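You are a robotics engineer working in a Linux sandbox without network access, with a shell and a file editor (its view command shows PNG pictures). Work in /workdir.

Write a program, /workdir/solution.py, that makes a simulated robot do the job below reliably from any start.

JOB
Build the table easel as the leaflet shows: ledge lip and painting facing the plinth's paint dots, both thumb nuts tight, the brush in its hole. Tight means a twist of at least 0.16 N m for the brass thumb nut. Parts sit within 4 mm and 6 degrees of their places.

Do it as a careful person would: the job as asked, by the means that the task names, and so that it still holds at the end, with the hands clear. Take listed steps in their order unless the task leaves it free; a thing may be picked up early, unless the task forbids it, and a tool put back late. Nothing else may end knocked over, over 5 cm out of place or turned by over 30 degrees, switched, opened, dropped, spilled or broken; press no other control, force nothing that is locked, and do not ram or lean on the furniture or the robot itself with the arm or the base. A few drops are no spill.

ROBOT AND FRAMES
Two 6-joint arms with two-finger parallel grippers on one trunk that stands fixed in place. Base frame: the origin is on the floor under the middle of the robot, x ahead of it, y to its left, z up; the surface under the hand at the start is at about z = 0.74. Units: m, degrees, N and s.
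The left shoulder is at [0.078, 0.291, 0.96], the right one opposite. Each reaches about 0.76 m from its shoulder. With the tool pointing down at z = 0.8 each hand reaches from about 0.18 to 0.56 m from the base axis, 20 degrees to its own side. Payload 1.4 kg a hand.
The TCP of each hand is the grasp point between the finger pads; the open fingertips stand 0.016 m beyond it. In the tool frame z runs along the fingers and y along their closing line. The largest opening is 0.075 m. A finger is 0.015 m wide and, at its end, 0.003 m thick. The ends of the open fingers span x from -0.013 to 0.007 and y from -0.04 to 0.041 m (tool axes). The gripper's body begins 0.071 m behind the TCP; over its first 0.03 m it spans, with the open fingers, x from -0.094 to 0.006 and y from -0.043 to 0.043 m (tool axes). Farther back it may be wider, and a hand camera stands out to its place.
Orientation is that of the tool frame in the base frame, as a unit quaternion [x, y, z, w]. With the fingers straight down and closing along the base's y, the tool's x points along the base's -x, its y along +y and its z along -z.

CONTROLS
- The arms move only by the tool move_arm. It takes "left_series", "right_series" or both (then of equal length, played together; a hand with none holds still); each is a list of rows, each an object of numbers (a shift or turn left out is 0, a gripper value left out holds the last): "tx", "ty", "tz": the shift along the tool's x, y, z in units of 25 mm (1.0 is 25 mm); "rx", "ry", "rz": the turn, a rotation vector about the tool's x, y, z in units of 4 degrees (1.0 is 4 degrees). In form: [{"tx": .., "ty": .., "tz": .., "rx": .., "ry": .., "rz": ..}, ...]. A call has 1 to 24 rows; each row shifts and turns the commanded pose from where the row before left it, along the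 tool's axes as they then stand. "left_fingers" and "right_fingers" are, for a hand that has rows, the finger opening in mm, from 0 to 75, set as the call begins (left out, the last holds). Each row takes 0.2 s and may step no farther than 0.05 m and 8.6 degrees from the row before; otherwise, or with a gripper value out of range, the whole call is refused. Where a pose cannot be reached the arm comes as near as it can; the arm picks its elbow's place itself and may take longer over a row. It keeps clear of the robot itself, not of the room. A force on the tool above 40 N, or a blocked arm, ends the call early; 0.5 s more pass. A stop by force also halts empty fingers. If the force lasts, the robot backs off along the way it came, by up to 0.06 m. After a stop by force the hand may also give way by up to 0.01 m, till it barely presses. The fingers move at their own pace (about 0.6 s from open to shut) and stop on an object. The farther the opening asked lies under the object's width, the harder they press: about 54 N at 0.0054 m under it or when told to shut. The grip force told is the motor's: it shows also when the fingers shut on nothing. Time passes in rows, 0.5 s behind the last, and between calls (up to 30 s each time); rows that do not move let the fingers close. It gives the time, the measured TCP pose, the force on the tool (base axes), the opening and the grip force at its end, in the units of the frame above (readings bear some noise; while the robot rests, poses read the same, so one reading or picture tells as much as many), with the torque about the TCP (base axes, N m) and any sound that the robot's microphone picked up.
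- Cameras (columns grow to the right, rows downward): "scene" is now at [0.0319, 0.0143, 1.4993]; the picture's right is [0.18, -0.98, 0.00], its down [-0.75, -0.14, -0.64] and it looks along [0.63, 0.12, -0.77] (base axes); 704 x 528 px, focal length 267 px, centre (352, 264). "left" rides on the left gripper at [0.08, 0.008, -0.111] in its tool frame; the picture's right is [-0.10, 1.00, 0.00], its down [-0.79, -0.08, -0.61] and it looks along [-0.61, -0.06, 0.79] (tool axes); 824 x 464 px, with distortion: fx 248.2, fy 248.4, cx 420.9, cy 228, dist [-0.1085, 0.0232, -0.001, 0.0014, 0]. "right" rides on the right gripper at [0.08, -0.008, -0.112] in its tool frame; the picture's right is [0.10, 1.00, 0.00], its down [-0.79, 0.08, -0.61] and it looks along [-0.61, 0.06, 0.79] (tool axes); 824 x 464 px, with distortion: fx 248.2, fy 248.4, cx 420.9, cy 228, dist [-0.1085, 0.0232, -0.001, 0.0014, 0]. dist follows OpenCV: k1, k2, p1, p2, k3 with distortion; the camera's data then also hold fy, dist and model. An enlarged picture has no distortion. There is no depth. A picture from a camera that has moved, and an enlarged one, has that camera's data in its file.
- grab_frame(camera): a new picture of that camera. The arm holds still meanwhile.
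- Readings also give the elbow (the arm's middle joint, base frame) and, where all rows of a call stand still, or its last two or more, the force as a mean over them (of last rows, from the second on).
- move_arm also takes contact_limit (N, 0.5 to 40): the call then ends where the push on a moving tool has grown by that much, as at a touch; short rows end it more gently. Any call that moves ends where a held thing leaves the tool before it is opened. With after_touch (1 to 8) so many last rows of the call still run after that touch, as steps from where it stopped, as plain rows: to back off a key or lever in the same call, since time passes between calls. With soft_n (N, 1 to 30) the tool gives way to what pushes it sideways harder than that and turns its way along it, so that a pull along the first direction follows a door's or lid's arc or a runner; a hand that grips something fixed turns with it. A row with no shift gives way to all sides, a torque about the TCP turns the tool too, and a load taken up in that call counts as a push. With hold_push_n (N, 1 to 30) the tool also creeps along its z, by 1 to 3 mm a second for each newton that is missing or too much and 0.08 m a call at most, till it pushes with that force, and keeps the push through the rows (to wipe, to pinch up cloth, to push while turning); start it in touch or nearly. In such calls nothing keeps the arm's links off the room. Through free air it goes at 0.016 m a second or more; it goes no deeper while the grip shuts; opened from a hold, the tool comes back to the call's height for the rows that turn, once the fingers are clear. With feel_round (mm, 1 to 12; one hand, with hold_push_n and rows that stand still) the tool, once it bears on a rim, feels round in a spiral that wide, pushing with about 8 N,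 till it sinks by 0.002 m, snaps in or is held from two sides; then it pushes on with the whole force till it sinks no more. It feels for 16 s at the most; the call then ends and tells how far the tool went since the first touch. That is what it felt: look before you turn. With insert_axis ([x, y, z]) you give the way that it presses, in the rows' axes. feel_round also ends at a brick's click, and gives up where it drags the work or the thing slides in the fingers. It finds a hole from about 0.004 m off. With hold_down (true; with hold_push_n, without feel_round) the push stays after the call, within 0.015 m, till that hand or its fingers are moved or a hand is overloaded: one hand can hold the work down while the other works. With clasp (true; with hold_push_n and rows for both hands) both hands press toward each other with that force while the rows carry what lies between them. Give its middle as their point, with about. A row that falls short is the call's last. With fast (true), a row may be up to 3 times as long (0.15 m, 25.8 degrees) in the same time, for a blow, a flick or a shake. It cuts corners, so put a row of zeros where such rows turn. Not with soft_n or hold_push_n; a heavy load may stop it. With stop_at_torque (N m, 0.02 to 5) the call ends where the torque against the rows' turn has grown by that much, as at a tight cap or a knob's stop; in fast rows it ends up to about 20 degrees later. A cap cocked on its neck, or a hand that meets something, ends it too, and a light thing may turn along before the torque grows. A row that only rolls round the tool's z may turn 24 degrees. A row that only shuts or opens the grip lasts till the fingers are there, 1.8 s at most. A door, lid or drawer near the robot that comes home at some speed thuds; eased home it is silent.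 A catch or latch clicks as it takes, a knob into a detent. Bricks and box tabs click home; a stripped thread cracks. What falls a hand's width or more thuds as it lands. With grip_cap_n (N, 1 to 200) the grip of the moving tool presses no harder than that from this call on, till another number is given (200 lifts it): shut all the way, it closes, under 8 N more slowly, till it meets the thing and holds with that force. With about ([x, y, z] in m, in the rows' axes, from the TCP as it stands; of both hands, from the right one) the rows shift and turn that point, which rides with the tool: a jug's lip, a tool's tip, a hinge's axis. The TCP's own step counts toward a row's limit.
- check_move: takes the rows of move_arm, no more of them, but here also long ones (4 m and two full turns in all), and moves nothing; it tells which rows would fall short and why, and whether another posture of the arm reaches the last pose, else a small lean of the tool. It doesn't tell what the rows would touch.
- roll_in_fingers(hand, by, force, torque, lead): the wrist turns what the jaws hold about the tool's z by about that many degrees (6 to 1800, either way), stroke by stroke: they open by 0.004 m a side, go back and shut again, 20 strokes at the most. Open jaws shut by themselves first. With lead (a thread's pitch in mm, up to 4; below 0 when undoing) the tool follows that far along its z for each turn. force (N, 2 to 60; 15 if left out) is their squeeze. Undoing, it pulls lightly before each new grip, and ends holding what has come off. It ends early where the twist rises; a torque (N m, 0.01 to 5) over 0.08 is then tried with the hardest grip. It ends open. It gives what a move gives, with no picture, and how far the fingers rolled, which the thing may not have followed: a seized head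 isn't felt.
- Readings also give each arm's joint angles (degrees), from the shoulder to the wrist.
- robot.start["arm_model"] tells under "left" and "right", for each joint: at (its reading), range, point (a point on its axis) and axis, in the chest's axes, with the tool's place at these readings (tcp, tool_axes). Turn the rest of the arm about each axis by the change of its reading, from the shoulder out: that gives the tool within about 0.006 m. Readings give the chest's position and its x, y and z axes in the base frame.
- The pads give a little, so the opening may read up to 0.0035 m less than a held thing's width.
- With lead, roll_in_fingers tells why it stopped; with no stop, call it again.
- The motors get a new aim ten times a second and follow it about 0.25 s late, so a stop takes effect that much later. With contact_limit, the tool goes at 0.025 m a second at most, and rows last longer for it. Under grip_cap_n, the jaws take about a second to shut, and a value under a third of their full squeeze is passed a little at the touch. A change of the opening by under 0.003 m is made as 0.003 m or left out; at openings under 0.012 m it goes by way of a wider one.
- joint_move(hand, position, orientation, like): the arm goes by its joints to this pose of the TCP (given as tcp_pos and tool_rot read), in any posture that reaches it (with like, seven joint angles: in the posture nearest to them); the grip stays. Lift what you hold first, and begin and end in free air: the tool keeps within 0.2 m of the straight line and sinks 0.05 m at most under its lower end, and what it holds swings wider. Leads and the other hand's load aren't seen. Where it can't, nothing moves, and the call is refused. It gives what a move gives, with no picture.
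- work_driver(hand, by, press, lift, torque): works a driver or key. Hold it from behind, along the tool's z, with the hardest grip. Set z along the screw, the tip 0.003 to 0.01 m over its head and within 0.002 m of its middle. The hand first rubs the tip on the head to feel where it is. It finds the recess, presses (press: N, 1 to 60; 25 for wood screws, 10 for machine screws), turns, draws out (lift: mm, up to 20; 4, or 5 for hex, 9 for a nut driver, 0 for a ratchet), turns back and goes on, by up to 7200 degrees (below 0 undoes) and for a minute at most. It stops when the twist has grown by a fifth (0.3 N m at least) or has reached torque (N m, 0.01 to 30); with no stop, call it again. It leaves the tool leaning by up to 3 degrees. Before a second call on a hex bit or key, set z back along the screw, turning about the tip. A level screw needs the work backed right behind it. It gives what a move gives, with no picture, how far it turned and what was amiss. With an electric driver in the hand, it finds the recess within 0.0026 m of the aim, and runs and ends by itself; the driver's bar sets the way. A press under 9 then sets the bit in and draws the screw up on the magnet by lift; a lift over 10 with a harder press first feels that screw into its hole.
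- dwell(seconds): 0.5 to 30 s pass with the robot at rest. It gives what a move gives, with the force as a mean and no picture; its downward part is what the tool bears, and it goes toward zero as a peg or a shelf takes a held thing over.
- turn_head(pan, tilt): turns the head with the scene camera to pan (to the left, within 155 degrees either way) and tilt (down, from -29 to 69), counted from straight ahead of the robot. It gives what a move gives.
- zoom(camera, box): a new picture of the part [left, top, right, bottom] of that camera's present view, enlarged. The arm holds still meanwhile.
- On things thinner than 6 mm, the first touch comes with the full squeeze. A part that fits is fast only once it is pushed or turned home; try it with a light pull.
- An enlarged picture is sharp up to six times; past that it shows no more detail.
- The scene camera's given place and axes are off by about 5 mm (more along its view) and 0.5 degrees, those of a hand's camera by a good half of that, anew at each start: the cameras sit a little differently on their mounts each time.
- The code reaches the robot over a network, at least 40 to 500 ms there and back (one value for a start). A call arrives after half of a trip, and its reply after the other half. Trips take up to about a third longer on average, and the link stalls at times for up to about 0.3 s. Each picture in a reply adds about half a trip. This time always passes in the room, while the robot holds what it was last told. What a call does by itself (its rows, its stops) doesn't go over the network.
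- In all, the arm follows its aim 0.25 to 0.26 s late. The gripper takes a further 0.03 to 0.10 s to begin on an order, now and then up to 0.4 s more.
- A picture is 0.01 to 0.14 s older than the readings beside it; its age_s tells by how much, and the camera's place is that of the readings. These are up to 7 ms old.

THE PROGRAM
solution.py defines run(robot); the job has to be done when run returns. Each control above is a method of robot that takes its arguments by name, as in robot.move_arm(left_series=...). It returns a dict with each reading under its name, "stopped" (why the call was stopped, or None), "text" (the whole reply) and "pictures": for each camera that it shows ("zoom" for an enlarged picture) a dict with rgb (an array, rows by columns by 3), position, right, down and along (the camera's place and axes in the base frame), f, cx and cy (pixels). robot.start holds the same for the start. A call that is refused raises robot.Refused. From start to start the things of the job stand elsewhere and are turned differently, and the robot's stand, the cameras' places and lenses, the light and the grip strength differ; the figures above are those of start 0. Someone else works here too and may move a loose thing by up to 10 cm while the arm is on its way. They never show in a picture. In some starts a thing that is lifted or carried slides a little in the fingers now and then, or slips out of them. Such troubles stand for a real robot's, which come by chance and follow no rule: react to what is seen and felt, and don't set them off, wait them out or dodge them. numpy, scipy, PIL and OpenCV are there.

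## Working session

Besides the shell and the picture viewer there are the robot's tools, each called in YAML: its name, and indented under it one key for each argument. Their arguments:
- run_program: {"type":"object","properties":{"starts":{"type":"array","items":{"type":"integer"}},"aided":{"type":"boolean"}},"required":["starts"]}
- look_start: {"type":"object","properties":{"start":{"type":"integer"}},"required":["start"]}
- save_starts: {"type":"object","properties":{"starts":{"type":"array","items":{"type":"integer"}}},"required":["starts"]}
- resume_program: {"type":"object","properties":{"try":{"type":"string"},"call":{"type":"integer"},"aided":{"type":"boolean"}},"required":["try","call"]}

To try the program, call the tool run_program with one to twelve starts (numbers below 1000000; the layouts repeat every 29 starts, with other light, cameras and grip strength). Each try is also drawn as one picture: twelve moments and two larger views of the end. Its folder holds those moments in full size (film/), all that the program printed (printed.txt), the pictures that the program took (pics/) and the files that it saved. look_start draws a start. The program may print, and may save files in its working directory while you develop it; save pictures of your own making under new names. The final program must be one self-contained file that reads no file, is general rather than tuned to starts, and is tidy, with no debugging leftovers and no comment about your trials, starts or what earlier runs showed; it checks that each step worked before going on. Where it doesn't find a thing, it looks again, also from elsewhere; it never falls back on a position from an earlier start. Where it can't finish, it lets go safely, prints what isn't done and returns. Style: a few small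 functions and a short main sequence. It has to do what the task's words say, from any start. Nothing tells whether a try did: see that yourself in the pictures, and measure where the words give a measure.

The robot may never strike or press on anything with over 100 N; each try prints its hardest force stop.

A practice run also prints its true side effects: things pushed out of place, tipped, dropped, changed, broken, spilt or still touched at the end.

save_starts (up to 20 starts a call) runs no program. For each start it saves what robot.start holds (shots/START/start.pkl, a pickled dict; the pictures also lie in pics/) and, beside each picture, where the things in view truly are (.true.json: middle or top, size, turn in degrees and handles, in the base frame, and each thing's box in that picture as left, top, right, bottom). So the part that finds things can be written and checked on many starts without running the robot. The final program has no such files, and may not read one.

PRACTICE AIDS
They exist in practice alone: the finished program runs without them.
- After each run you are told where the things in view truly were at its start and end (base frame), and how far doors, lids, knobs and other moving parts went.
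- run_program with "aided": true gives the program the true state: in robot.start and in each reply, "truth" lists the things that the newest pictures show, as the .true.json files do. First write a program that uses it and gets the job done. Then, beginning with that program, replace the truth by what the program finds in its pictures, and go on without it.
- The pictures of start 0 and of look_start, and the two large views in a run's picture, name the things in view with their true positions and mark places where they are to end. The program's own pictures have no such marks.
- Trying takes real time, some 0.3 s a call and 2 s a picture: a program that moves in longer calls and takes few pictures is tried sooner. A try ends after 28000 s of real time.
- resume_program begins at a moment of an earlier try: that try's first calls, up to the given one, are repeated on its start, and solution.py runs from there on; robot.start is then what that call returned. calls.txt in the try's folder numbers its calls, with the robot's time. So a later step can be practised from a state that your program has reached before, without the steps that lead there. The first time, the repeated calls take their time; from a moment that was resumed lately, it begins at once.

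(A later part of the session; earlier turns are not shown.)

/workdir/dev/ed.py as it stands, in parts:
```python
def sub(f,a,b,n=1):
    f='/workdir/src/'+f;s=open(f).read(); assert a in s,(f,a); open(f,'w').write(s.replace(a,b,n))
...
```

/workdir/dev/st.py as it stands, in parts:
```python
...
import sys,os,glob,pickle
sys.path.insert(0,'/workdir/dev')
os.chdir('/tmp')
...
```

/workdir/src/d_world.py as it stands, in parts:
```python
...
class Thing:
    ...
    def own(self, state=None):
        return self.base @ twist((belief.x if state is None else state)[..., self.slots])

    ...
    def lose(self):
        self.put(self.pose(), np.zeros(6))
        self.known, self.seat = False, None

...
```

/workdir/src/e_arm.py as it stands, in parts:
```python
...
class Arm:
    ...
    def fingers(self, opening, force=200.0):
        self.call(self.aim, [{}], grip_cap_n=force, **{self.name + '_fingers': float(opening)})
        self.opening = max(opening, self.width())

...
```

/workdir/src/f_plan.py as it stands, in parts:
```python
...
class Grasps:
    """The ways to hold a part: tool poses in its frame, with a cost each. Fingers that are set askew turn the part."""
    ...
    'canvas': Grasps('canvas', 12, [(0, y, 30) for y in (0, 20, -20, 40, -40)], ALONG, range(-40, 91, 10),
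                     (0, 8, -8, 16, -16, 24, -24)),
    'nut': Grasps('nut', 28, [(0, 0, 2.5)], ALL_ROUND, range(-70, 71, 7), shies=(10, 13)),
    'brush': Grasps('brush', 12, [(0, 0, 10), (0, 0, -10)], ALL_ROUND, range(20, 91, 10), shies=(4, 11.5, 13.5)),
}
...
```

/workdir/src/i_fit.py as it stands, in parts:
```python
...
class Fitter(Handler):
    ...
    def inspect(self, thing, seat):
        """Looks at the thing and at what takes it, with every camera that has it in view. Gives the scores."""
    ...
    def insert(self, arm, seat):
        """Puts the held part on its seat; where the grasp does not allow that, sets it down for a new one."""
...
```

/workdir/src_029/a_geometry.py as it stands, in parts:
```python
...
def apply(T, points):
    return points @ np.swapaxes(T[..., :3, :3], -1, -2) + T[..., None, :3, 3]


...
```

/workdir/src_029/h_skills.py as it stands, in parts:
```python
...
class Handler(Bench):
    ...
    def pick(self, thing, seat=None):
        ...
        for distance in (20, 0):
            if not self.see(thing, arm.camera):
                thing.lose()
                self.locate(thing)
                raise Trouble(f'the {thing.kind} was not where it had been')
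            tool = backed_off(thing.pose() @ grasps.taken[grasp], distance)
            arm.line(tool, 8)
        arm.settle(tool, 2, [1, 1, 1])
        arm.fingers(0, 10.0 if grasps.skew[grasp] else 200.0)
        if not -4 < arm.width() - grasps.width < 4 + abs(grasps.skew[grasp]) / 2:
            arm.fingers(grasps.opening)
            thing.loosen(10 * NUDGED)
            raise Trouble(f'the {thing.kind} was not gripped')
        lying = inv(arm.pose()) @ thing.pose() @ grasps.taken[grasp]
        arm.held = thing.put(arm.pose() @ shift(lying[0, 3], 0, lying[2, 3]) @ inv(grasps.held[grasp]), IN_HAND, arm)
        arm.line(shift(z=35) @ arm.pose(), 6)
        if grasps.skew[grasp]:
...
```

```bash
cd /workdir; cat src/h_*.py src/i_*.py
```

```text
# ---------------------------------------------------------------- taking up and setting down

IN_HAND = np.array([1.5, 0.4, 1.5, 0.8, 1.5, 0.8])  # how a part may lie when it is gripped, in the tool's axes
SLID = np.array([5, 0.3, 5, 0.6, 7, 0.6])  # and how it may slide in the fingers later
WORK_X = 365.0  # the plinth is drawn this near, to bring the whole easel within reach


def room_for(shape, way, margin):
    low, high = np.sort(apply(way, shape.corners), 0)[[0, -1]] + [[-margin], [margin]]
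    return Shape(12).solid(box((low[0], high[0]), (low[1], high[1]), (3, 60)))


class Handler(Bench):
    def choose(self, thing, seat=None, T=None):
        """The cost, arm and grasp that are best for taking the thing from where it lies, or from T, to a seat."""
        plans, fixed = [], self.bodies(thing, *self.arms)
        for arm in self.arms:
            costs = pick_costs(arm, thing.kind, thing.pose() if T is None else T, fixed)
            usable = np.flatnonzero(np.isfinite(costs))
            if seat is None:
                costs += GRASPS[thing.kind].undercut
            elif len(usable):
                held = GRASPS[thing.kind].held[usable]
                costs[usable] += place_costs(arm, thing.kind, self.plinth.pose() @ seat, held, fixed)[0]
            plans.append((costs.min(), arm, costs.argmin()))
        return min(plans, key=lambda plan: plan[0])

    def pick(self, thing, seat=None, doubting=True):
        """Takes the thing up, if possible in a way that suits the seat. Gives the arm that holds it."""
        cost, arm, grasp = self.choose(thing, seat)
        if np.isinf(cost):
            cost, arm, grasp = self.choose(thing)
        if np.isinf(cost):
            self.make_room(thing)
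            return self.pick(thing, seat)
        grasps = GRASPS[thing.kind]
        self.park(self.other(arm))
        arm.fingers(grasps.opening)
        self.go(arm, arm.joints(backed_off(thing.pose() @ grasps.taken[grasp])))
        thing.loosen(2 * NUDGED)
        for distance in (20, 0):
            view = self.look(arm.camera, thing)
            score = self.observe(thing, view)
            if doubting and score < 0.72 and self.reconsider(thing, view, max(score + 0.08, 0.66)):
                return self.pick(thing, seat, False)
            if not score:
                thing.lose()
                self.locate(thing)
                raise Trouble(f'the {thing.kind} was not where it had been')
            tool = backed_off(thing.pose() @ grasps.taken[grasp], distance)
            arm.line(tool, 8)
        arm.settle(tool, 2, [1, 1, 1])
        arm.fingers(0, 4.0 if grasps.skew[grasp] else 200.0)
        if not -4 < arm.width() - grasps.width < 4 + abs(grasps.skew[grasp]) / 2:
            arm.fingers(grasps.opening)
            thing.loosen(10 * NUDGED)
            raise Trouble(f'the {thing.kind} was not gripped')
        lying = inv(arm.pose()) @ thing.pose() @ grasps.taken[grasp]
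        arm.held = thing.put(arm.pose() @ shift(lying[0, 3], 0, lying[2, 3]) @ inv(grasps.held[grasp]), IN_HAND, arm)
        lifted = shift(z=35) @ arm.pose()
        if grasps.skew[grasp]:
            with contextlib.suppress(Trouble):
                arm.line(shift(z=-12) @ lifted, 6)
            arm.fingers(0)
        arm.line(lifted, 6)
        self.check_grip(arm)
        return arm

    def make_room(self, thing):
        """Moves away the loose part that keeps the hands from the thing."""
        for other in self.parts:
            if other.known and other.seat is None and 0 < norm((other.pose() - thing.pose())[:3, 3]) < 200:
                other.known = False
                helps = np.isfinite(self.choose(thing)[0])
                other.known = True
                if helps and np.isfinite(self.choose(other)[0]):
                    return self.set_down(self.pick(other), keep_free=[(room_for(thing.shape, UP, 70), thing.pose())])
        self.fetch(thing)

    def fetch(self, thing):
        """Hooks the shut fingertips behind a thing that cannot be gripped where it lies, and draws it away."""
        def hooks(way):
            corners = apply(thing.pose(), thing.shape.corners)
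            tip = corners.mean(0) + way * (((corners - corners.mean(0)) @ way).max() + 10)
            return shift(*tip[:2], corners[:, 2].min() + min(7, np.ptp(corners[:, 2]) / 3)) @ postures @ shift(z=-16)

        fixed, plans = self.bodies(thing, *self.arms), []
        postures = products(pointing(ALL_ROUND, range(0, 66, 8)), turn('z', [0, 90, -90, 110, -110]))
        for arm, way in itertools.product(self.arms, turn('z', np.arange(-90, 91, 22.5))[:, :3, 0]):
            lane = shift(*np.outer(-way, np.arange(10, 71, 10))) @ shift(z=4) @ thing.pose()
            pull = 10 * np.cumprod(clearance([(thing.shape, lane)], fixed, 2.0) > 0).sum()
            if pull >= 30:
                tools, far = hooks(way), norm(apply(inv(arm.shoulder) @ lane[0], np.zeros((1, 3))))
                costs = strain(arm, [shift(z=35) @ tools, tools, shift(*-pull * way) @ tools], 0, fixed,
                               abs(postures[:, :3, 1] @ way) > 0.7 * abs(postures[:, :3, 0] @ way))
                plans.append((costs.min() + far / 5 - pull / 30, arm, way, pull, costs.argmin()))
        cost, arm, way, pull, best = min(plans, key=lambda plan: plan[0], default=[np.inf] * 5)
        if np.isfinite(cost):
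            self.park(self.other(arm))
            arm.fingers(0)
            self.go(arm, arm.joints(shift(z=35) @ hooks(way)[best]))
            self.see(thing, arm.camera)
            arm.settle(hooks(way)[best], 3, [1, 1, 1])
            arm.line(shift(*-pull * way) @ hooks(way)[best], 5)
            arm.line(shift(*5 * way) @ shift(z=45) @ arm.pose())
        thing.lose()
        raise Trouble(f'the {thing.kind} was out of reach')

    def holds(self, arm):
        return arm.held is not None and arm.grips(GRASPS[arm.held.kind].width)

    def check_grip(self, arm):
        """Looks at how the part lies in the fingers, and feels whether it is still there."""
        if not self.holds(arm):
            raise Trouble(f'the {arm.held.kind} slipped out of the fingers')
        view = self.look(arm.camera, arm.held)
        for size in (0.2, 1, 2):
            arm.held.loosen(size * SLID)
            if self.observe(arm.held, view):
                break

    def release(self, arm):
        thing = arm.held
        arm.relax()
        arm.fingers(GRASPS[thing.kind].width + 14)
        arm.held = None
        return thing.put(thing.pose(), [2, 2, 2, 1, 1, 3])

    def withdraw(self, arm):
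        """Draws the empty hand back by the freest way."""
        T = arm.pose()
        ways = np.array([backed_off(T, 50), T @ shift(z=-50), shift(z=50) @ T])
        stages = [T @ twist(part * untwist(inv(T) @ ways)) for part in (0.4, 0.7, 1)]
        solved = [arm.solve(stage) for stage in stages]
        merit = sum(clearance(arm.bodies(q), self.bodies(arm), 6.0) + np.minimum(room, 0) * 3 for q, room in solved)
        q, room = arm.solve(between(T, ways[merit.argmax()], 8))
        if room[0] > -2:
            with contextlib.suppress(NoWay):
                arm.follow(q[np.cumprod(room > -2, dtype=bool)], 8)

    def free_spots(self, thing, fixed):
        """Poses in which the thing would lie on the table or on a board, with room around it."""
        way = RESTS[thing.kind][0][0]
        low, high = np.sort(apply(way, thing.shape.corners), 0)[[0, -1]]
        x, y, angle = rng.uniform([200, -450, 0], [600, 650, 360], (4000, 3)).T
        spots = shift(x, y, TABLE + rng.choice([0, 8], len(x))) @ turn('z', angle)
        below = apply(spots, box((low[0] - 8, high[0] + 8), (low[1] - 8, high[1] + 8), [-3]))
        borne = np.any([(shape.distance(apply(inv(T), below)) < 0).all(1) for shape, T in fixed], 0)
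        spots = spots[borne & (below[..., 0].min(1) > belief.table_front + 15)]
        return spots[clearance([(room_for(thing.shape, way, 18), spots)], fixed, 2.0) > 0] @ shift(z=-low[2]) @ way

    def set_down(self, arm, seat=None, keep_free=()):
        """Lays the held part on a free spot, if possible one from which it can be taken to its seat."""
        thing, fixed = arm.held, self.bodies(arm.held, *self.arms)
        spots = self.free_spots(thing, fixed + list(keep_free))
        if thing.kind == 'brush':
            fingers = inv(thing.own())[:3, 2]
            spots = spots @ turn('z', -90 - np.degrees(np.arctan2(fingers[1], fingers[0])))
        tools = spots @ inv(thing.own())
        gaps = np.maximum(0, 1.5 + apply(spots, thing.shape.corners)[..., 2].min(1)
                          - apply(tools, hand_shape(GRASPS[thing.kind].width).corners)[..., 2].min(1))
        tools = shift(z=gaps) @ tools
        costs = strain(arm, [tools, backed_off(tools), shift(z=35) @ tools], GRASPS[thing.kind].width + 14, fixed)
        costs += norm(spots[:, :2, 3] - [WORK_X, self.plinth.pose()[1, 3]], axis=1) / 100
        seat, later = FITTINGS[thing.kind].seats[0] if seat is None else seat, {}
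        for i in np.argsort(costs)[:min(25, np.isfinite(costs).sum())]:
            later[i] = min(self.choose(thing, seat, spots[i])[0], 20 + self.choose(thing, None, spots[i])[0])
            if later[i] < 3 + len(later) / 2:
                break
        if not later:
            raise Trouble(f'there is no room to set the {thing.kind} down')
        best = min(later, key=later.get)
        spot = spots[best]
        self.park(self.other(arm))
        self.go(arm, arm.joints(shift(z=35) @ tools[best]))
        self.check_grip(arm)
        arm.line(shift(z=gaps[best] - 4) @ spot @ inv(thing.own()), 4)
        self.release(arm).put(shift(*thing.pose()[:2, 3] - spot[:2, 3]) @ spot, [2, 2, 2, 1, 1, 3])
        self.withdraw(arm)

    def recover(self):
        """Frees the hands after a step that did not work."""
        for arm in self.arms:
            if self.holds(arm):
                self.set_down(arm)
            elif arm.held:
                self.release(arm).lose()
            elif 5 < arm.width() < 35 and arm.reply[arm.name + '_grip_force'] > 3:
                arm.fingers(arm.opening + 14)
            if clearance(arm.bodies(arm.q[None]), self.bodies(arm))[0] < 12:
                self.withdraw(arm)


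# ---------------------------------------------------------------- fitting a part

class Fitter(Handler):
    takers, rim = (), 0  # the fitted things that the part in hand is to go into or over, and the height where it meets them

    def waggle(self, thing, degrees):
        """Allows for the play of the uprights in the plinth, with which the whole easel sways."""
        if thing is self.plinth:
            return thing.loosen(degrees * NUDGED)
        foot = inv(shift(*thing.seat[:2, 3], -10)) @ thing.base
        sways = untwist(inv(foot) @ np.array([turn('x', degrees), turn('y', degrees)]) @ foot)
        belief.fade(thing.slots, 1, sways.T @ sways)
        thing.loosen(degrees * np.array([0.7, 0.7, 0.3, 0.3 + (thing.kind != 'upright'), 0.3, 0.7]))

    def meet(self, thing, seat, kind):
        """Takes the things of this kind as those that the part is to meet next."""
        self.takers = [t for t in self.things if t.kind == kind
                       and (t is self.plinth or t.seat is not None and abs(t.seat[1, 3] - seat[1, 3]) < 100)]
        self.rim = seat[2, 3] + thing.shape.low[2] + FITTINGS[thing.kind].mouths[kind]
        for taker in self.takers:
            if taker.parent:
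                self.waggle(taker.put(self.plinth.pose() @ taker.seat, [0.7, 0.7, 0.7, 0.3, 0.3, 0.5], self.plinth), 1)

    def goal(self, seat):
        """The seat in the base frame, moved to where the things that take the part are seen to stand."""
        ends = [(t, np.array([[POST_X, y, self.rim]])) for t in self.takers for y in (-POST_Y, POST_Y)
                if t.parent and max(abs(y - t.seat[1, 3]), abs(y - seat[1, 3])) < 100]
        if ends:
            moved = np.vstack([apply(t.own() @ inv(t.seat), end) - end for t, end in ends])
            seat = shift(*moved.mean(0)[:2]) @ seat @ turn('z', np.degrees((moved[0, 0] - moved[-1, 0]) / (2 * POST_Y)))
        return self.plinth.pose() @ seat

    def off(self, thing, seat):
        """How far the thing's foot lies off where it would be on its seat."""
        return ((thing.pose() - self.goal(seat)) @ shift(z=thing.shape.low[2]))[:3, 3]

    def inspect(self, thing, seat):
        """Looks at the thing and at what takes it, with every camera that has it in view. Gives the scores."""
        foot = apply(thing.pose(), thing.shape.points[thing.shape.points[:, 2] < thing.shape.low[2] + 50])
        around, views = np.vstack([foot + [0, 0, -25], foot + [30, 30, 0], foot - [30, 30, 0]]), []
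        for camera in [arm.camera for arm in sorted(self.arms, key=lambda arm: arm.held is None)] + [self.head]:
            lens, T = self.lenses[camera.kind], inv(camera.pose()) @ thing.pose()
            if sight_test(lens, camera, thing.shape, self.screens(thing))(T, thing.shape.points).mean() > 0.12:
                whole = [apply(thing.pose(), thing.shape.points)] * (thing.parent is camera.parent)
                views.append(self.look(camera, points=np.vstack([around] + whole)))
        for taker in self.takers:
            for degrees in (0.3, 1.2):
                self.waggle(taker, degrees)
                if sum(self.observe(taker, view) for view in views):
                    break
        for size in (0.06, 1) if thing.seat is None else [0]:
            thing.loosen(size * SLID)
            scores = np.array([self.observe(thing, view) for view in views])
            if (scores > 0).sum() >= min(len(views), 2):
                break
        return scores

    def line_up(self, arm, seat, height):
        """Brings the held part to rest at a height above its seat, till it is seen to be right over it."""
        thing = arm.held
        for _ in range(3):
            tool = shift(z=height) @ self.goal(seat) @ inv(thing.own())
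            if norm((tool - arm.pose())[:3, 3]) > 5:
                arm.line(shift(z=4) @ tool, 8)
            arm.settle(tool, tip=thing.own() @ shift(z=thing.shape.low[2]))
            self.inspect(thing, seat)
            if norm(self.off(thing, seat)[:2]) < 1:
                break

    def carry(self, arm, seat, lowest):
        """Brings the held part over its seat, and the other hand's camera beside it."""
        thing, fitting = arm.held, FITTINGS[arm.held.kind]
        above, low = (shift(z=z) @ self.goal(seat) @ inv(thing.own()) for z in (fitting.depth + 15, lowest))
        self.go(arm, arm.joints(above))
        self.check_grip(arm)
        foot = apply(thing.pose(), some(thing.shape.points[thing.shape.points[:, 2] < thing.shape.low[2] + 3], 8))
        sides = apply(thing.pose(), 1.04 * some(thing.shape.points[thing.shape.points[:, 2] < thing.shape.low[2] + 40], 24))
        self.watch(self.other(arm), np.vstack([foot - [0, 0, 5], foot - [0, 0, 12], sides]), arm.camera.pose()[:3, 3],
                   arm.bodies(arm.joints(low)) * (fitting.depth > 40))

    def press(self, arm, seat, height, force=0, sway=0):
        """Lowers the held part toward a height above its seat, pushing and circling. Gives the height it is at."""
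        thing, now = arm.held, self.off(arm.held, seat)[2]
        part = np.linspace(0, 1, 13 if sway else int(abs(now - height) / 3) + 3)[1:]
        x, y = sway * abs(np.sin(np.pi * part)) ** 0.5 * [np.cos(4 * np.pi * part), np.sin(4 * np.pi * part)]
        poses = shift(x, y, now + part * (height - now)) @ self.goal(seat)
        arm.trace(arm.joints(poses @ inv(thing.own())), (0, 0, -force), thing.own() @ shift(z=thing.shape.low[2]))
        return self.off(thing, seat)[2]

    def rub(self, arm, seat, height, reach):
        """Rubs the held part lightly on the rim that it rests on, in a widening spiral."""
        thing, part = arm.held, np.linspace(0, 1, 23)
        radius = (reach + 2 * part - 1) * np.minimum(1, 12 * np.minimum(part, 1 - part))
        poses = shift(radius * np.cos(20 * part), radius * np.sin(20 * part), height) @ self.goal(seat)
        poses = poses @ turn('z', radius / 8 * np.sin(31 * part))
        arm.trace(arm.joints(poses @ inv(thing.own())), (0, 0, -1.2), thing.own() @ shift(z=thing.shape.low[2]))

    def enter(self, arm, seat, mouth, free):
        """Gets the held part past a rim. If it hangs free, it is first lined up by sight."""
        thing, inside, dip = arm.held, max(mouth - 6, 2.5), max(mouth - 10, -2)
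        for again, reach in enumerate((4, 4, 5, 6, 4, 8)):
            if free:
                self.line_up(arm, seat, mouth + 5)
            elif again:
                self.press(arm, seat, mouth + 7)
            height = self.press(arm, seat, dip)
            if height > inside:
                self.rub(arm, seat, height, reach)
                self.press(arm, seat, dip)
            self.inspect(thing, seat)
            *aside, height = self.off(thing, seat)
            if height < inside and norm(aside) < 4:
                return
        raise Trouble(f'the {thing.kind} does not go in')

    def lower(self, arm, seat, height):
        """Slides the held part down to a height above its seat, shaking it where it binds."""
        now, stalls = self.off(arm.held, seat)[2], 0
        while now > height + 2 + stalls:
            aim = max(now - (8 if stalls else 15), height - 2)
            before, now = now, self.press(arm, seat, aim, 2 * stalls, 2 * (stalls > 0))
            stalls = stalls + 1 if now > before - 4 else 0
            if stalls > 1 and now < FITTINGS[arm.held.kind].slide / 2:
                return
            if stalls > 3:
                raise Trouble(f'the {arm.held.kind} binds')

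    def confirm(self, arm, thing):
        """Makes sure that the thing is on its seat."""
        self.takers = ()
        for again in range(4):
            if again:
                self.park(self.other(arm))
                self.watch(arm, apply(thing.pose(), some(thing.shape.points, 16)))
                self.waggle(thing, 1)
            if np.maximum(self.inspect(thing, thing.seat) - 0.5, 0).sum() > 0.2:
                return
        thing.lose()
        raise Trouble(f'the {thing.kind} is not on its seat')

    def insert(self, arm, seat):
        """Puts the held part on its seat; where the grasp does not allow that, sets it down for a new one."""
        thing, fitting = arm.held, FITTINGS[arm.held.kind]
        cost, turned, lowest = (values[0] for values in place_costs(
            arm, thing.kind, self.plinth.pose() @ seat, inv(thing.own())[None], self.bodies(thing, *self.arms), -2))
        if np.isinf(cost):
            return self.set_down(arm, seat)
        seat = seat @ turned
        (kind, mouth), *later = fitting.mouths.items()
        self.meet(thing, seat, kind)
        self.carry(arm, seat, lowest)
        self.inspect(thing, seat)
        try:
            if fitting.depth > mouth + 10:
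                arm.settle(shift(z=fitting.depth + 8) @ self.goal(seat) @ inv(thing.own()), 2)
            self.enter(arm, seat, mouth, True)
            for kind, mouth in later:
                self.meet(thing, seat, kind)
                self.inspect(thing, seat)
                self.lower(arm, seat, mouth + 6)
                self.enter(arm, seat, mouth, False)
            if fitting.slide:
                self.takers = ()
            self.lower(arm, seat, lowest)
        except Trouble:
            if self.holds(arm):
                arm.line(shift(z=fitting.depth + 12 - self.off(thing, seat)[2]) @ arm.pose(), 5)
                raise
        self.release(arm).put(self.goal(seat), [0.5, 0.5, 1, 0.7, 0.7, 1], self.plinth).seat = seat
        self.withdraw(arm)
        self.confirm(arm, thing)
```

```bash
cd /workdir; cat src/j_*.py src/z_*.py; cat dev/build.sh dev/e4.py; ls dev
```

```text
# ---------------------------------------------------------------- the steps of the job

TIGHT = 0.3  # N m beyond the friction of a free nut
NUT_HEIGHT = 178.0


class Builder(Fitter):
    fast = ()  # the nuts that are tight

    def clear_lane(self):
        """Moves parts away that lie where the plinth is to be drawn."""
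        T = self.plinth.pose()
        lane = shift(np.linspace(WORK_X - T[0, 3] - 12, 0, 4)) @ T
        hook = T @ shift(45)
        for thing in [t for t in self.parts if t.known and t.seat is None]:
            ahead = (inv(T) @ thing.pose())[0, 3] < 60
            blocking = clearance([(self.plinth.shape, lane if ahead else hook[None])], [(thing.shape, thing.pose())])
            if blocking.min() < 2 and (ahead or abs(thing.pose()[1, 3] - T[1, 3]) < 70):
                self.set_down(self.pick(thing), keep_free=[(self.plinth.shape, P) for P in [*lane, hook]])

    def draw_plinth(self):
        """Hooks the open fingertips behind the plinth and draws it near."""
        def hook(x):
            edge = shift(x, self.plinth.pose()[1, 3], TABLE + 26) @ shift(70)
            return edge @ pointing(0, tilts) @ shift(-7, 0, 16 / np.cos(np.radians(tilts)) - 16)

        self.mind_plinth()
        if self.plinth.pose()[0, 3] < WORK_X + 18:
            return
        self.clear_lane()
        tilts = np.arange(5.0, 55, 5)
        start, end = hook(self.plinth.pose()[0, 3] + 12), hook(WORK_X)
        fixed = self.bodies(self.plinth, *self.arms)
        costs = np.array([strain(arm, [shift(z=45) @ start, start, end], 75, fixed) + tilts / 15 for arm in self.arms])
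        side, best = np.unravel_index(costs.argmin(), costs.shape)
        if np.isinf(costs.min()):
            raise Trouble('the plinth is out of reach')
        arm = self.arms[side]
        self.park(self.other(arm))
        arm.fingers(75)
        self.go(arm, arm.joints(shift(z=45) @ start[best]))
        if not self.see(self.plinth, arm.camera):
            raise Trouble('the plinth was not where it had been')
        arm.line(hook(self.plinth.pose()[0, 3] + 12)[best], 8)
        before = arm.pose()
        arm.trace(arm.joints(between(before, end[best], 20)), np.outer(np.minimum(np.arange(20) / 4, 1), [-8, 0, -5]))
        self.plinth.put(shift(arm.pose()[0, 3] - before[0, 3] + 12) @ self.plinth.pose(), [8, 8, 0, 0, 0, 5])
        arm.line(shift(15) @ arm.pose())
        arm.line(shift(z=45) @ arm.pose())
        self.see(self.plinth, arm.camera)
        self.park(arm)
        self.mind_plinth()
        if self.plinth.pose()[0, 3] > WORK_X + 18:
            raise Trouble('the plinth did not come near enough')

    def next_part(self, kind):
        """The part and the seat to go on with, paired so that the other seat can be served too."""
        parts = [t for t in self.parts if t.kind == kind]
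        loose = [t if t.known else self.locate(t) for t in parts if t.seat is None]
        seats = [seat for seat in FITTINGS[kind].seats
                 if not any(t.seat is not None and abs(t.seat[1, 3] - seat[1, 3]) < 1 for t in parts)]
        if len(loose) == 1:
            return loose[0], seats[0]
        costs = np.array([[min(self.choose(t, seat)[0], 30) for seat in seats] for t in loose])
        pairs = [(0, 0), (1, 1)] if np.trace(costs) < np.trace(costs[::-1]) else [(0, 1), (1, 0)]
        part, seat = min(pairs, key=lambda pair: costs[pair])
        return loose[part], seats[seat]

    def fit(self, kind, count=1):
        """Fits parts of this kind till so many are on their seats."""
        for _ in range(4):
            if sum(t.kind == kind and t.seat is not None for t in self.parts) >= count:
                return
            thing, seat = self.next_part(kind)
            arm = self.pick(thing, seat)
            self.mind_plinth()
            self.insert(arm, seat)
        raise Trouble(f'no grasp brings the {kind} to its seat')

    def plan_strokes(self, centre):
        """The arm, the tilt and the widest run of falling headings at which a hand can turn a nut."""
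        plans, headings = [], np.arange(270, -271, -7.5)
        for arm, tilt in itertools.product(self.arms, (13, 18, 8)):
            tools = centre @ pointing(headings, tilt) @ shift(z=-11)
            usable = np.isfinite(strain(arm, [shift(z=-7) @ tools, shift(z=12) @ tools], 42, [])).tolist()
            runs = [list(run) for ok, run in itertools.groupby(range(len(headings)), usable.__getitem__) if ok]
            if runs:
                run = max(runs, key=len)
                run = run[max(0, len(run) - 23) // 2:][:23]
                plans.append((len(run) - abs(tilt - 13) / 2, arm, tilt, headings[run]))
        if not plans or max(plan[0] for plan in plans) < 4:
            raise Trouble('the nut is out of reach')
        return max(plans, key=lambda plan: plan[0])[1:]

    def stroke(self, arm, grip, headings, readings):
        """Turns the gripped nut, by small steps once it resists. Notes the torques, and tells whether it is tight."""
        heading = headings[0]
        while heading > headings[-1] + 1:
            free = np.median(readings)
            if min(readings[-2:]) > free + TIGHT:
                return True
            aim = headings[-1] if max(readings[-2:]) < free + 0.09 else heading - 3
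            path = np.linspace(heading, aim, int((heading - aim) / 7.6) + 3)[1:]
            arm.trace(arm.joints(grip(path)), (0, 0, -1), **{'stop_at_torque': 0.15} if heading - aim > 3 else {})
            stopped = arm.reply['stopped']
            heading = path[abs(arm.joints(grip(path)) - arm.q).max(1).argmin()] if stopped else aim
            readings.append(free + 0.15 if stopped else arm.torque())
        return False

    def tighten(self, nut):
        """Screws the nut down, half a turn at a time, till it is tight."""
        def grip(heading):
            return shift(z=sunk) @ centre @ pointing(heading, tilt) @ shift(z=-11)

        self.mind_plinth()
        centre, sunk = shift(*nut.pose()[:3, 3]) @ shift(z=2.5), 0
        arm, tilt, headings = self.plan_strokes(centre)
        self.park(self.other(arm))
        arm.fingers(44)
        self.go(arm, arm.joints(shift(z=12) @ grip(headings[0])[0]))
        self.see(nut, arm.camera)
        centre = shift(*(nut.pose() + self.plinth.pose() @ nut.seat)[:2, 3] / 2, centre[2, 3])
        arm.line(grip(headings[0])[0], 4)
        readings, tight, floor = [0.06] * 40, False, self.plinth.pose()[2, 3] + NUT_HEIGHT + 2.5 - centre[2, 3]
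        for _ in range(int(3600 / np.ptp(headings))):
            arm.settle(grip(headings[0])[0], 2.5, [1, 1, 1])
            arm.fingers(0)
            gripped = arm.grips(GRASPS['nut'].width)
            tight = gripped and self.stroke(arm, grip, headings, readings)
            arm.relax()
            arm.fingers(44)
            if tight or not gripped:
                break
            sunk = max(sunk - np.ptp(headings) / 360, min(floor, 0))
            arm.trace(arm.joints(grip(headings[::-1])))
        nut.put(shift(z=(floor if tight else sunk) - 2.5) @ centre, [2, 2, 1 if tight else 3, 1, 1, 0], self.plinth)
        self.withdraw(arm)
        self.confirm(arm, nut)
        if not tight:
            raise Trouble('the nut does not become tight')

    def fasten(self, count):
        """Puts the next nut on its stud and tightens it."""
        self.fit('nut', count)
        self.tighten(next(t for t in self.parts if t.kind == 'nut' and t.seat is not None and t not in self.fast))
        self.fast = [t for t in self.parts if t.kind == 'nut' and t.seat is not None]

    def attempt(self, step, *arguments, tries=7):
        for again in range(tries):
            try:
                if again:
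                    self.recover()
                return step(*arguments)
            except (Trouble, self.robot.Refused) as trouble:
                problem = trouble
        raise Trouble(problem)

    def clear_away(self):
        self.park(*self.arms)


def run(robot):
    job = Builder(robot)
    steps = [('finding the parts', job.survey),
             ('calibrating the left arm', job.calibrate, job.arms[0]),
             ('calibrating the right arm', job.calibrate, job.arms[1]),
             ('drawing the plinth near', job.draw_plinth),
             ('first upright', job.fit, 'upright'), ('second upright', job.fit, 'upright', 2),
             ('first spacer', job.fit, 'spacer'), ('second spacer', job.fit, 'spacer', 2),
             ('ledge', job.fit, 'ledge'), ('canvas', job.fit, 'canvas'),
             ('clamp bar', job.fit, 'clamp bar'), ('top rail', job.fit, 'rail'),
             ('first nut', job.fasten, 1), ('second nut', job.fasten, 2),
             ('brush', job.fit, 'brush'), ('moving the hands away', job.clear_away)]
    for number, (name, *step) in enumerate(steps):
        try:
            job.attempt(*step)
        except Trouble as trouble:
            print(f'Stopped: {trouble}. Not done:', ', '.join(step[0] for step in steps[number:]))
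            with contextlib.suppress(Trouble):
                job.attempt(job.recover, tries=2)
                job.attempt(job.clear_away, tries=2)
            return
    print('The easel is built.')

# ======== DEBUG ========
import pickle, time, os, sys, traceback
np.set_printoptions(precision=1, suppress=True, linewidth=200, formatter={'float_kind': lambda v: '%.1f' % v})
LOG = open('log.txt', 'w', buffering=1); ST = dict(calls=0, t=0, pics=0, truth=None, n=0)
def log(*a): print('[%d %.0fs]' % (ST['calls'], ST['t']), *a, file=LOG)
class Spy:
    def __init__(s, r): s.r = r; s.start = r.start; s.Refused = r.Refused
    def __getattr__(s, n):
        def f(**k):
            out = getattr(s.r, n)(**k); ST['calls'] += 1; ST['t'] = out.get('time_s', ST['t'])
            if ST['t'] > ST.get('limit', 2400): raise TimeoutError
            if out.get('pictures'): ST['pic'] = list(out['pictures'].values())[0]; ST['truth'] = out.get('truth')
            odd = {a: b for a, b in out.items() if not a.startswith(('left_', 'right_', 'chest', 'head', 'left joints', 'right joints')) and a not in ('text', 'time_s', 'pictures', 'truth', 'stopped') and n == 'move_arm'}
            if odd or out.get('stopped'): log('   REPLY', n, str(out.get('stopped'))[:90], {a: b for a, b in odd.items() if not a.startswith('stopped')}, [(h, out[h + '_joint angles'], out[h + '_ft_force']) for h in ('left', 'right') if h + '_series' in k and 'torque grew' not in str(out.get('stopped'))])
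            return out
        return f
_vi = View.__init__
def _v(self, picture, camera):
    _vi(self, picture, camera); self.im = picture['rgb'].copy(); ST['pics'] += 1; self.no = ST['pics']; self.pic = picture
View.__init__ = _v
_sg = sighting
def sighting(view, thing, T, cov, bodies):
    out = _sg(view, thing, T, cov, bodies); ST.setdefault('sg', []).append((out, view, T, bodies)); return out
def _draw(view, thing, T, bodies, col):
    e = thing.shape.edges[showing(thing.shape.edges, T)]; e = e[sight_test(view, view.camera, thing.shape, bodies)(T, e[:, 0])]
    for x, y in view.pixels(apply(T, e[:, 0])): cv2.circle(view.im, (int(x * 16), int(y * 16)), 12, col, -1, cv2.LINE_AA, 4)
    cv2.imwrite('v%03d.jpg' % view.no, view.im[..., ::-1])
def _data(view, thing, out, bodies):
    here = inv(view.camera.pose())
    with open('fits.pkl', 'ab') as f: pickle.dump((view.no, thing.kind, view.camera.kind, out, {k: v for k, v in view.pic.items() if k != 'rgb'}, view.camera.parent.q if view.camera.parent else None, thing.parent is not None and thing.parent is view.camera.parent, view.camera.pose(), thing.pose()), f)
_ob = Bench.observe
def _o(self, thing, view, *a, **k):
    ST['sg'] = []; before = thing.pose(); ok = _ob(self, thing, view, *a, **k)
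    out, _, T, bodies = max(ST['sg'], key=lambda s: s[0][0]); d = untwist(inv(T) @ out[1])
    d = np.r_[before[:3, :3] @ d[:3], before[:3, :3] @ d[3:]]
    log('  obs', thing.kind, view.camera.kind, 'v%d' % view.no, 'OK' if ok else 'FAIL', '%.2f' % out[0], d, '->', thing.pose()[:3, 3])
    if not ok: _draw(view, thing, T, bodies, (0, 255, 255))
    _draw(view, thing, out[1], bodies, (255, 0, 255) if ok else (255, 0, 0)); _data(view, thing, out, bodies); return ok
Bench.observe = _o
_se = search
def search(thing, views, centre, reach, bodies, *a, **k):
    ST['sg'] = []; sc = _se(thing, views, centre, reach, bodies, *a, **k)
    log('  search', thing.kind, views[0].camera.kind, 'v%d' % views[0].no, '%.2f' % sc, untwist(thing.pose()) if thing.known else None)
    if thing.known:
        for v in views: _draw(v, thing, inv(v.camera.pose()) @ thing.pose(), bodies, (255, 0, 255))
    return sc
_st = Arm.settle
def _s(self, T, *a, **k):
    c = ST['calls']; r = _st(self, T, *a, **k); log('  settle', ST['calls'] - c, (self.pose() - T)[:3, 3], untwist(inv(T) @ self.pose())[3:], 'droop', self.droop); return r
Arm.settle = _s
_tr = Arm.trace
def _t(self, path, force=(0, 0, 0), *a, **k):
    q0 = self.q
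    try: return _tr(self, path, force, *a, **k)
    finally:
        with open('moves.pkl', 'ab') as f: pickle.dump(dict(call=ST['calls'], t=ST['t'], arm=self.name, q0=q0, path=np.float32(path[-4:]), aim=joint_angles(self.side, self.aim), q=self.q, droop=self.droop, force=np.abs(force).max(), held=self.held and self.held.kind, by=[f.name for f in traceback.extract_stack()[-4:-1]], ft=self.reply[self.name + '_ft_force'], stop=self.reply.get('stopped'), x=belief.x[self.slots]), f)
Arm.trace = _t
_pr = Builder.press
def _p(self, arm, seat, *a, **k):
    r = _pr(self, arm, seat, *a, **k); t = arm.held
    log('  press', np.array(a[:3]), k, '->', self.off(t, seat), untwist(inv(self.goal(seat)) @ t.pose())[3:], arm.reply[arm.name + '_ft_force']); return r
Builder.press = _p
_ru = Builder.rub
def _r(self, arm, seat, *a, **k):
    _ru(self, arm, seat, *a, **k); t = arm.held
    log('  rub', np.array(a), '->', self.off(t, seat), untwist(inv(self.goal(seat)) @ t.pose())[3:], arm.reply[arm.name + '_ft_force'])
Builder.rub = _r
_in = Builder.inspect
def _i(self, t, seat):
    r = _in(self, t, seat); log('  inspect', t.kind, (r > 0).sum(), self.off(t, seat), untwist(inv(self.goal(seat)) @ t.pose())[3:]); return r
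Builder.inspect = _i
def _wrap(cls, name, before=None, after=None):
    f = getattr(cls, name)
    def g(self, *a, **k):
        if before: before(self, *a, **k)
        r = f(self, *a, **k)
        if after: after(self, r, *a, **k)
        return r
    setattr(cls, name, g)
_wrap(Builder, 'choose', after=lambda s, r, t, seat=None, T=None: T is None and log('  choose', t.kind, t.pose()[:3, 3], None if seat is None else seat[1, 3], '%.1f' % r[0], r[1].name, 'tilt %d skew %d' % (180 - lean(GRASPS[t.kind].held[r[2]]), GRASPS[t.kind].skew[r[2]])))
_wrap(Builder, 'pick', after=lambda s, r, t, *a, **k: log('PICKED', t.kind, r.name, 'w %.1f' % r.width(), untwist(inv(t.own()))[:3]))
_wrap(Builder, 'set_down', lambda s, a, *b, **k: ST.update(sd=a.held), lambda s, r, *a, **k: log('SETDOWN', ST['sd'].kind, untwist(ST['sd'].pose())))
_wrap(Builder, 'confirm', after=lambda s, r, a, t: log('SEATED', t.kind, t.own()[:3, 3], untwist(inv(t.seat) @ t.own())))
_wrap(Builder, 'watch', after=lambda s, r, a, *b, **k: log('  watch', a.name, r, a.camera.pose()[:3, 3]))
_wrap(Builder, 'plan_strokes', after=lambda s, r, c: log('STROKES', r[0].name, r[1], r[2][[0, -1]]))
_wrap(Builder, 'stroke', lambda s, a, g, h, rd: ST.update(n=len(rd), e=(a.pose() - g(h[0])[0])[:3, 3]), lambda s, r, a, g, h, rd: log('  stroke', r, ST['e'], (a.pose() - g(h[0])[0])[:3, 3], ' '.join('%.2f' % v for v in rd[ST['n']:])))
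_wrap(Builder, 'calibrate', after=lambda s, r, a: log('CAL', a.name, belief.x[a.slots][:18], s.plinth.pose()[:3, 3]))
_wrap(Builder, 'draw_plinth', after=lambda s, r: log('PLINTH', untwist(s.plinth.pose())))
_at = Builder.attempt
def _a(self, step, *a, **k):
    ST['step'] = ST.get('step', -1) + 1
    if ST['step'] < ST.get('skip', 0): return
    if ST['step'] > ST.get('last', 99): return
    if ST['step']: save(self, 's%d' % ST['step'])
    log('STEP', ST['step'], step.__name__, [x for x in a if not isinstance(x, Arm)], 'cpu %d' % time.process_time())
    return _at(self, step, *a, **k)
Builder.attempt = _a
def _ti(self, *a):
    Exception.__init__(self, *a); log('TROUBLE', *a, [f.name for f in traceback.extract_stack()[-7:-1] if f.name not in ('g', '_a')]); ST.setdefault('troubles', []).append(str(a[0])[:50])
Trouble.__init__ = _ti
def main(robot, state=None, last=99):
    global Builder
    robot = Spy(robot); ST['last'] = last
    if state:
        b = restore(Builder, robot, state); ST['skip'] = int(state.split('/s')[-1].split('.')[0]); Builder = lambda robot: b
    try: _run(robot)
    except TimeoutError: print('TIMEOUT at step', ST['step'])
    except Exception: log(traceback.format_exc()); print('EXC')
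    log('END cpu %d' % time.process_time()); print(len(ST.get('troubles', [])), 'troubles')
_run = run
def save(bench, name):
    th = lambda t: None if t is None else t.name if isinstance(t, Arm) else bench.things.index(t)
    S = dict(x=belief.x, P=belief.P, things=[(t.kind, t.slots, t.base, th(t.parent), {k: v for k, v in vars(t).items() if k not in ('kind', 'slots', 'base', 'parent', 'shape')}) for t in bench.things], head=(bench.head.slots, bench.head.base), lenses={k: vars(v) for k, v in bench.lenses.items()},
             arms=[{**{k: v for k, v in vars(a).items() if k not in ('robot', 'camera', 'held')}, 'cam': (a.camera.slots, a.camera.base), 'held': th(a.held)} for a in bench.arms], calls=ST['calls'],
             extra={k: v for k, v in vars(bench).items() if isinstance(v, (np.ndarray, float, int))}, fast=[th(t) for t in bench.fast])
    pickle.dump(S, open(name + '.state', 'wb')); log('SAVED', name) if name[0] != 's' else 0
def restore(cls, robot, path):
    S = pickle.load(open(path, 'rb')); b = cls.__new__(cls); b.robot = robot; belief.x, belief.P = S['x'], S['P']; ST['calls'] = S['calls']; vars(b).update(S['extra'])
    def mk(kind, slots, base, parent=None):
        t = Thing.__new__(Thing); t.kind, t.shape, t.slots, t.base, t.parent = kind, SHAPES.get(kind), slots, base, parent; t.seat = None; return t
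    b.things = [mk(*t[:3]) for t in S['things']]; b.head = mk('scene', *S['head']); b.arms = []; b.lenses = {}
    for k, v in S['lenses'].items(): b.lenses[k] = Lens.__new__(Lens); vars(b.lenses[k]).update(v)
    for d in S['arms']:
        a = Arm.__new__(Arm); vars(a).update(d); a.robot = robot; a.camera = mk(a.name, *d['cam'], a); a.held = None if d['held'] is None else b.things[d['held']]; b.arms.append(a)
    for t, d in zip(b.things, S['things']): t.parent = None if d[3] is None else b.arms[d[3] == 'right'] if isinstance(d[3], str) else b.things[d[3]]; vars(t).update(d[4])
    b.plinth, b.parts = b.things[0], b.things[2:2 + len(PARTS)]
    b.room = next(t for t in b.things if t.kind == 'room'); belief.table_front = b.room.pose()[0, 3] - 235; b.fast = [b.things[i] for i in S['fast']]
    return b
#!/bin/bash
cd /workdir/src; cat [a-y]_*.py z_debug.py ${1:+../dev/$1} > ../solution.py; python3 -m py_compile ../solution.py && wc -l ../solution.py
def run(robot): main(robot)
armx.py
b4.pkl
br.py
br2.py
build.sh
c1.py
c2.py
c3.py
c4.py
c5.py
c6.py
c7.py
c8.py
c9.py
cal.pkl
cal2.pkl
cf.py
d1.py
d2.py
dims.py
e0.py
e1.py
e2.py
e3.py
e4.py
e5.py
ed.py
exp1.py
exp2.py
exp3.py
exp4.py
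kin.py
lg
m.py
mock.py
off.py
p1.py
p2.py
pr.py
s1.py
se.py
st.py
sv.py
t.py
t1.py
t2.py
t3.py
t4.py
util.py
v1.py
v2.py
v3.py
v4.py
v5.py
v6.py
v7.py
v8.py
vis0.py
x1.py
x2.py
x3.py
x4.py
z.py
```

```bash
cd /workdir; cat > /tmp/e.py <<'EOF'
import sys; sys.path.insert(0,'/workdir/dev')
from ed import *
sub('i_fit.py', "            if height > inside:\n", "            if height > inside - 2:\n")
sub('i_fit.py', """            if np.maximum(self.inspect(thing, thing.seat) - 0.5, 0).sum() > 0.2:
                return
        thing.lose()
""", """            seen = np.maximum(self.inspect(thing, thing.seat) - 0.5, 0).sum() > 0.2
            if seen and np.max(apply(thing.own() - thing.seat, thing.shape.corners)[:, 2]) < 3:
                return
        thing.seat = None
        if not seen:
            thing.lose()
""")
sub('h_skills.py', "arm.fingers(0, 4.0 if", "arm.fingers(0, 10.0 if")
sub('f_plan.py', "(0, 8, -8, 16, -16, 24, -24))", "(0, 7, -7, 14, -14, 20, -20))")
sub('f_plan.py', "Grasps('brush', 12,", "Grasps('brush', 11,")
EOF
python3 /tmp/e.py; dev/build.sh e4.py; grep -h "PICKED brush" runs/039_*/log.txt; cat dev/mock.py | head -80
```

```text
1928 ../solution.py
[777 1508s] PICKED brush right w 8.2 [0.2 -0.4 10.6]
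[777 1508s] PICKED brush right w 8.2 [0.2 -0.4 10.6]
[738 1511s] PICKED brush right w 9.6 [-1.9 -0.3 13.0]
[741 1355s] PICKED brush right w 9.7 [-0.1 0.1 12.3]
[772 1405s] PICKED brush right w 10.1 [0.8 -2.5 11.7]
[708 1251s] PICKED brush right w 9.8 [-1.0 -0.7 12.2]
[721 1363s] PICKED brush right w 9.5 [-1.0 -1.1 15.1]
[771 1476s] PICKED brush right w 9.9 [0.3 -0.5 10.6]
[972 1713s] PICKED brush right w 10.2 [-0.2 -2.6 11.1]
[773 1449s] PICKED brush right w 9.7 [-1.0 -0.1 11.7]
[773 1449s] PICKED brush right w 9.7 [-1.0 -0.1 11.7]
[738 1438s] PICKED brush right w 9.9 [-1.0 -0.7 12.2]
[763 1360s] PICKED brush right w 9.8 [-1.2 -1.6 11.0]
[615 1106s] PICKED brush right w 9.9 [-3.6 0.0 13.0]
[785 1477s] PICKED brush right w 9.2 [-12.1 -0.1 16.4]
from p1 import *
import off,traceback
class Mock:
    class Refused(Exception): pass
    def __init__(s,S): s.start=S;s.t=0;s.w={'left':75,'right':75};s.turned=0
    def move_arm(s,**k):
        name='left' if 'left_series' in k else 'right';arm=s.job.arms[name=='right'];T=arm.aim;rows=k[name+'_series'];assert 0<len(rows)<=24
        y0=yaw(T@turn('y',180))
        for r in rows: T=T@twist(np.array([r.get(a,0) for a in ('tx','ty','tz','rx','ry','rz')])*([25]*3+[4]*3))
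        s.t+=.2*len(rows)+.9;q=joint_angles(arm.side,T);q=q-LAG*np.tanh((q-arm.q)/2)*0;T=arm.shoulder@T
        f=k.get(name+'_fingers')
        if f==0 and sys._getframe(3).f_code.co_name!='fetch':
            t=min([t for t in s.job.parts if t.known],key=lambda t:t.shape.distance(apply(inv(t.pose()),(T@shift(z=8))[None,:3,3]))[0]);f=GRASPS[t.kind].width
        if f is not None: s.w[name]=f
        if s.w[name]==28 and not arm.held: s.turned+=(y0-yaw(T@turn('y',180))+90)%360-90
        return {'stopped':None,name+'_joint angles':list(np.insert(q,2,0)),name+'_tcp_pos':T[:3,3]/1000,name+'_tool_rot':Rotation.from_matrix(T[:3,:3]).as_quat(),name+'_width':s.w[name]/1000,name+'_grip_force':0,name+'_moment':[0,0,.06+max(0,s.turned-600)*.0075]}
off.LAG[:]=0;off.STIFFNESS[:]=1e9
class B(Builder):
    def look(s,*a,**k): return None
    def observe(s,*a,**k): return 0.9
    def calibrate(s,a): belief.x[a.slots[9]]=float(os.environ.get('O4',0))
    def locate(s,t):
        if not hasattr(t,'real'): t.real=shift(450,s.plinth.pose()[1,3]-170,750)
        s.out('?'+t.kind);return t.put(t.real,np.zeros(6))
    def survey(s):
        s.park(*s.arms);belief.table_front=[T for k,T in s.W if k=='plinth'][0][0,3]-235
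        for k,T in s.W:
            t=next((t for t in [s.plinth,s.room]+s.parts if t.kind==k and not t.known),None) or Thing(k)
            if k!='deck': t.put(T,np.zeros(6));t.real=T
            if t not in s.things and k!='deck': s.things.append(t)
    def out(s,x): s.line+=' '+x
    def pick(s,t,seat=None,d=True):
        c,a,g=s.choose(t,seat);s.out('%s:%s%.1f'%(t.kind[:2],a.name[0].upper(),c));return super().pick(t,seat)
    def set_down(s,a,*b,**k):
        t=a.held;super().set_down(a,*b,**k);t.real=t.pose();s.out('down(%d,%d)'%tuple(t.pose()[:2,3]))
    def fetch(s,t):
        a=[x.aim for x in s.arms];r=off.Arm.line;L=[]
        def ln(self,T,*a,**k): L.append((self.pose()[:3,3],T[:3,3]));return r(self,T,*a,**k)
        off.Arm.line=ln
        try: super().fetch(t)
        finally:
            off.Arm.line=r
            if len(L)>1: d=L[-2][1]-L[-2][0];t.real=shift(*d[:2]*(1-8/norm(d)))@t.real;s.out('fetch(%d,%d)'%tuple(d[:2]))
    def watch(s,*a,**k):
        r=super().watch(*a,**k)
        if not r: s.out('NOWATCH')
        return r
    def plan_strokes(s,c):
        r=super().plan_strokes(c);s.robot.turned=0;s.out('[%s %d %d]'%(r[0].name[0],r[1],np.ptp(r[2])));return r
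    def attempt(s,step,*a,tries=7):
        def st(*a):
            try: return step(*a)
            except Trouble as e: s.out('<%s>'%e);raise
        return super().attempt(st,*a,tries=4)
for n in map(int,sys.argv[1:]):
    S,W=layout(n);belief.__init__();r=Mock(S);t0=time.process_time()
    def mk(robot):
        j=r.job=B(robot);j.W=W;j.line='';return j
    off.Builder=mk
    try: off.run(r)
    except Exception: traceback.print_exc()
    print(n,[T for k,T in W if k=='plinth'][0][:2,3],r.job.line,'| %ds cpu %d'%(r.t,time.process_time()-t0),flush=True)
```

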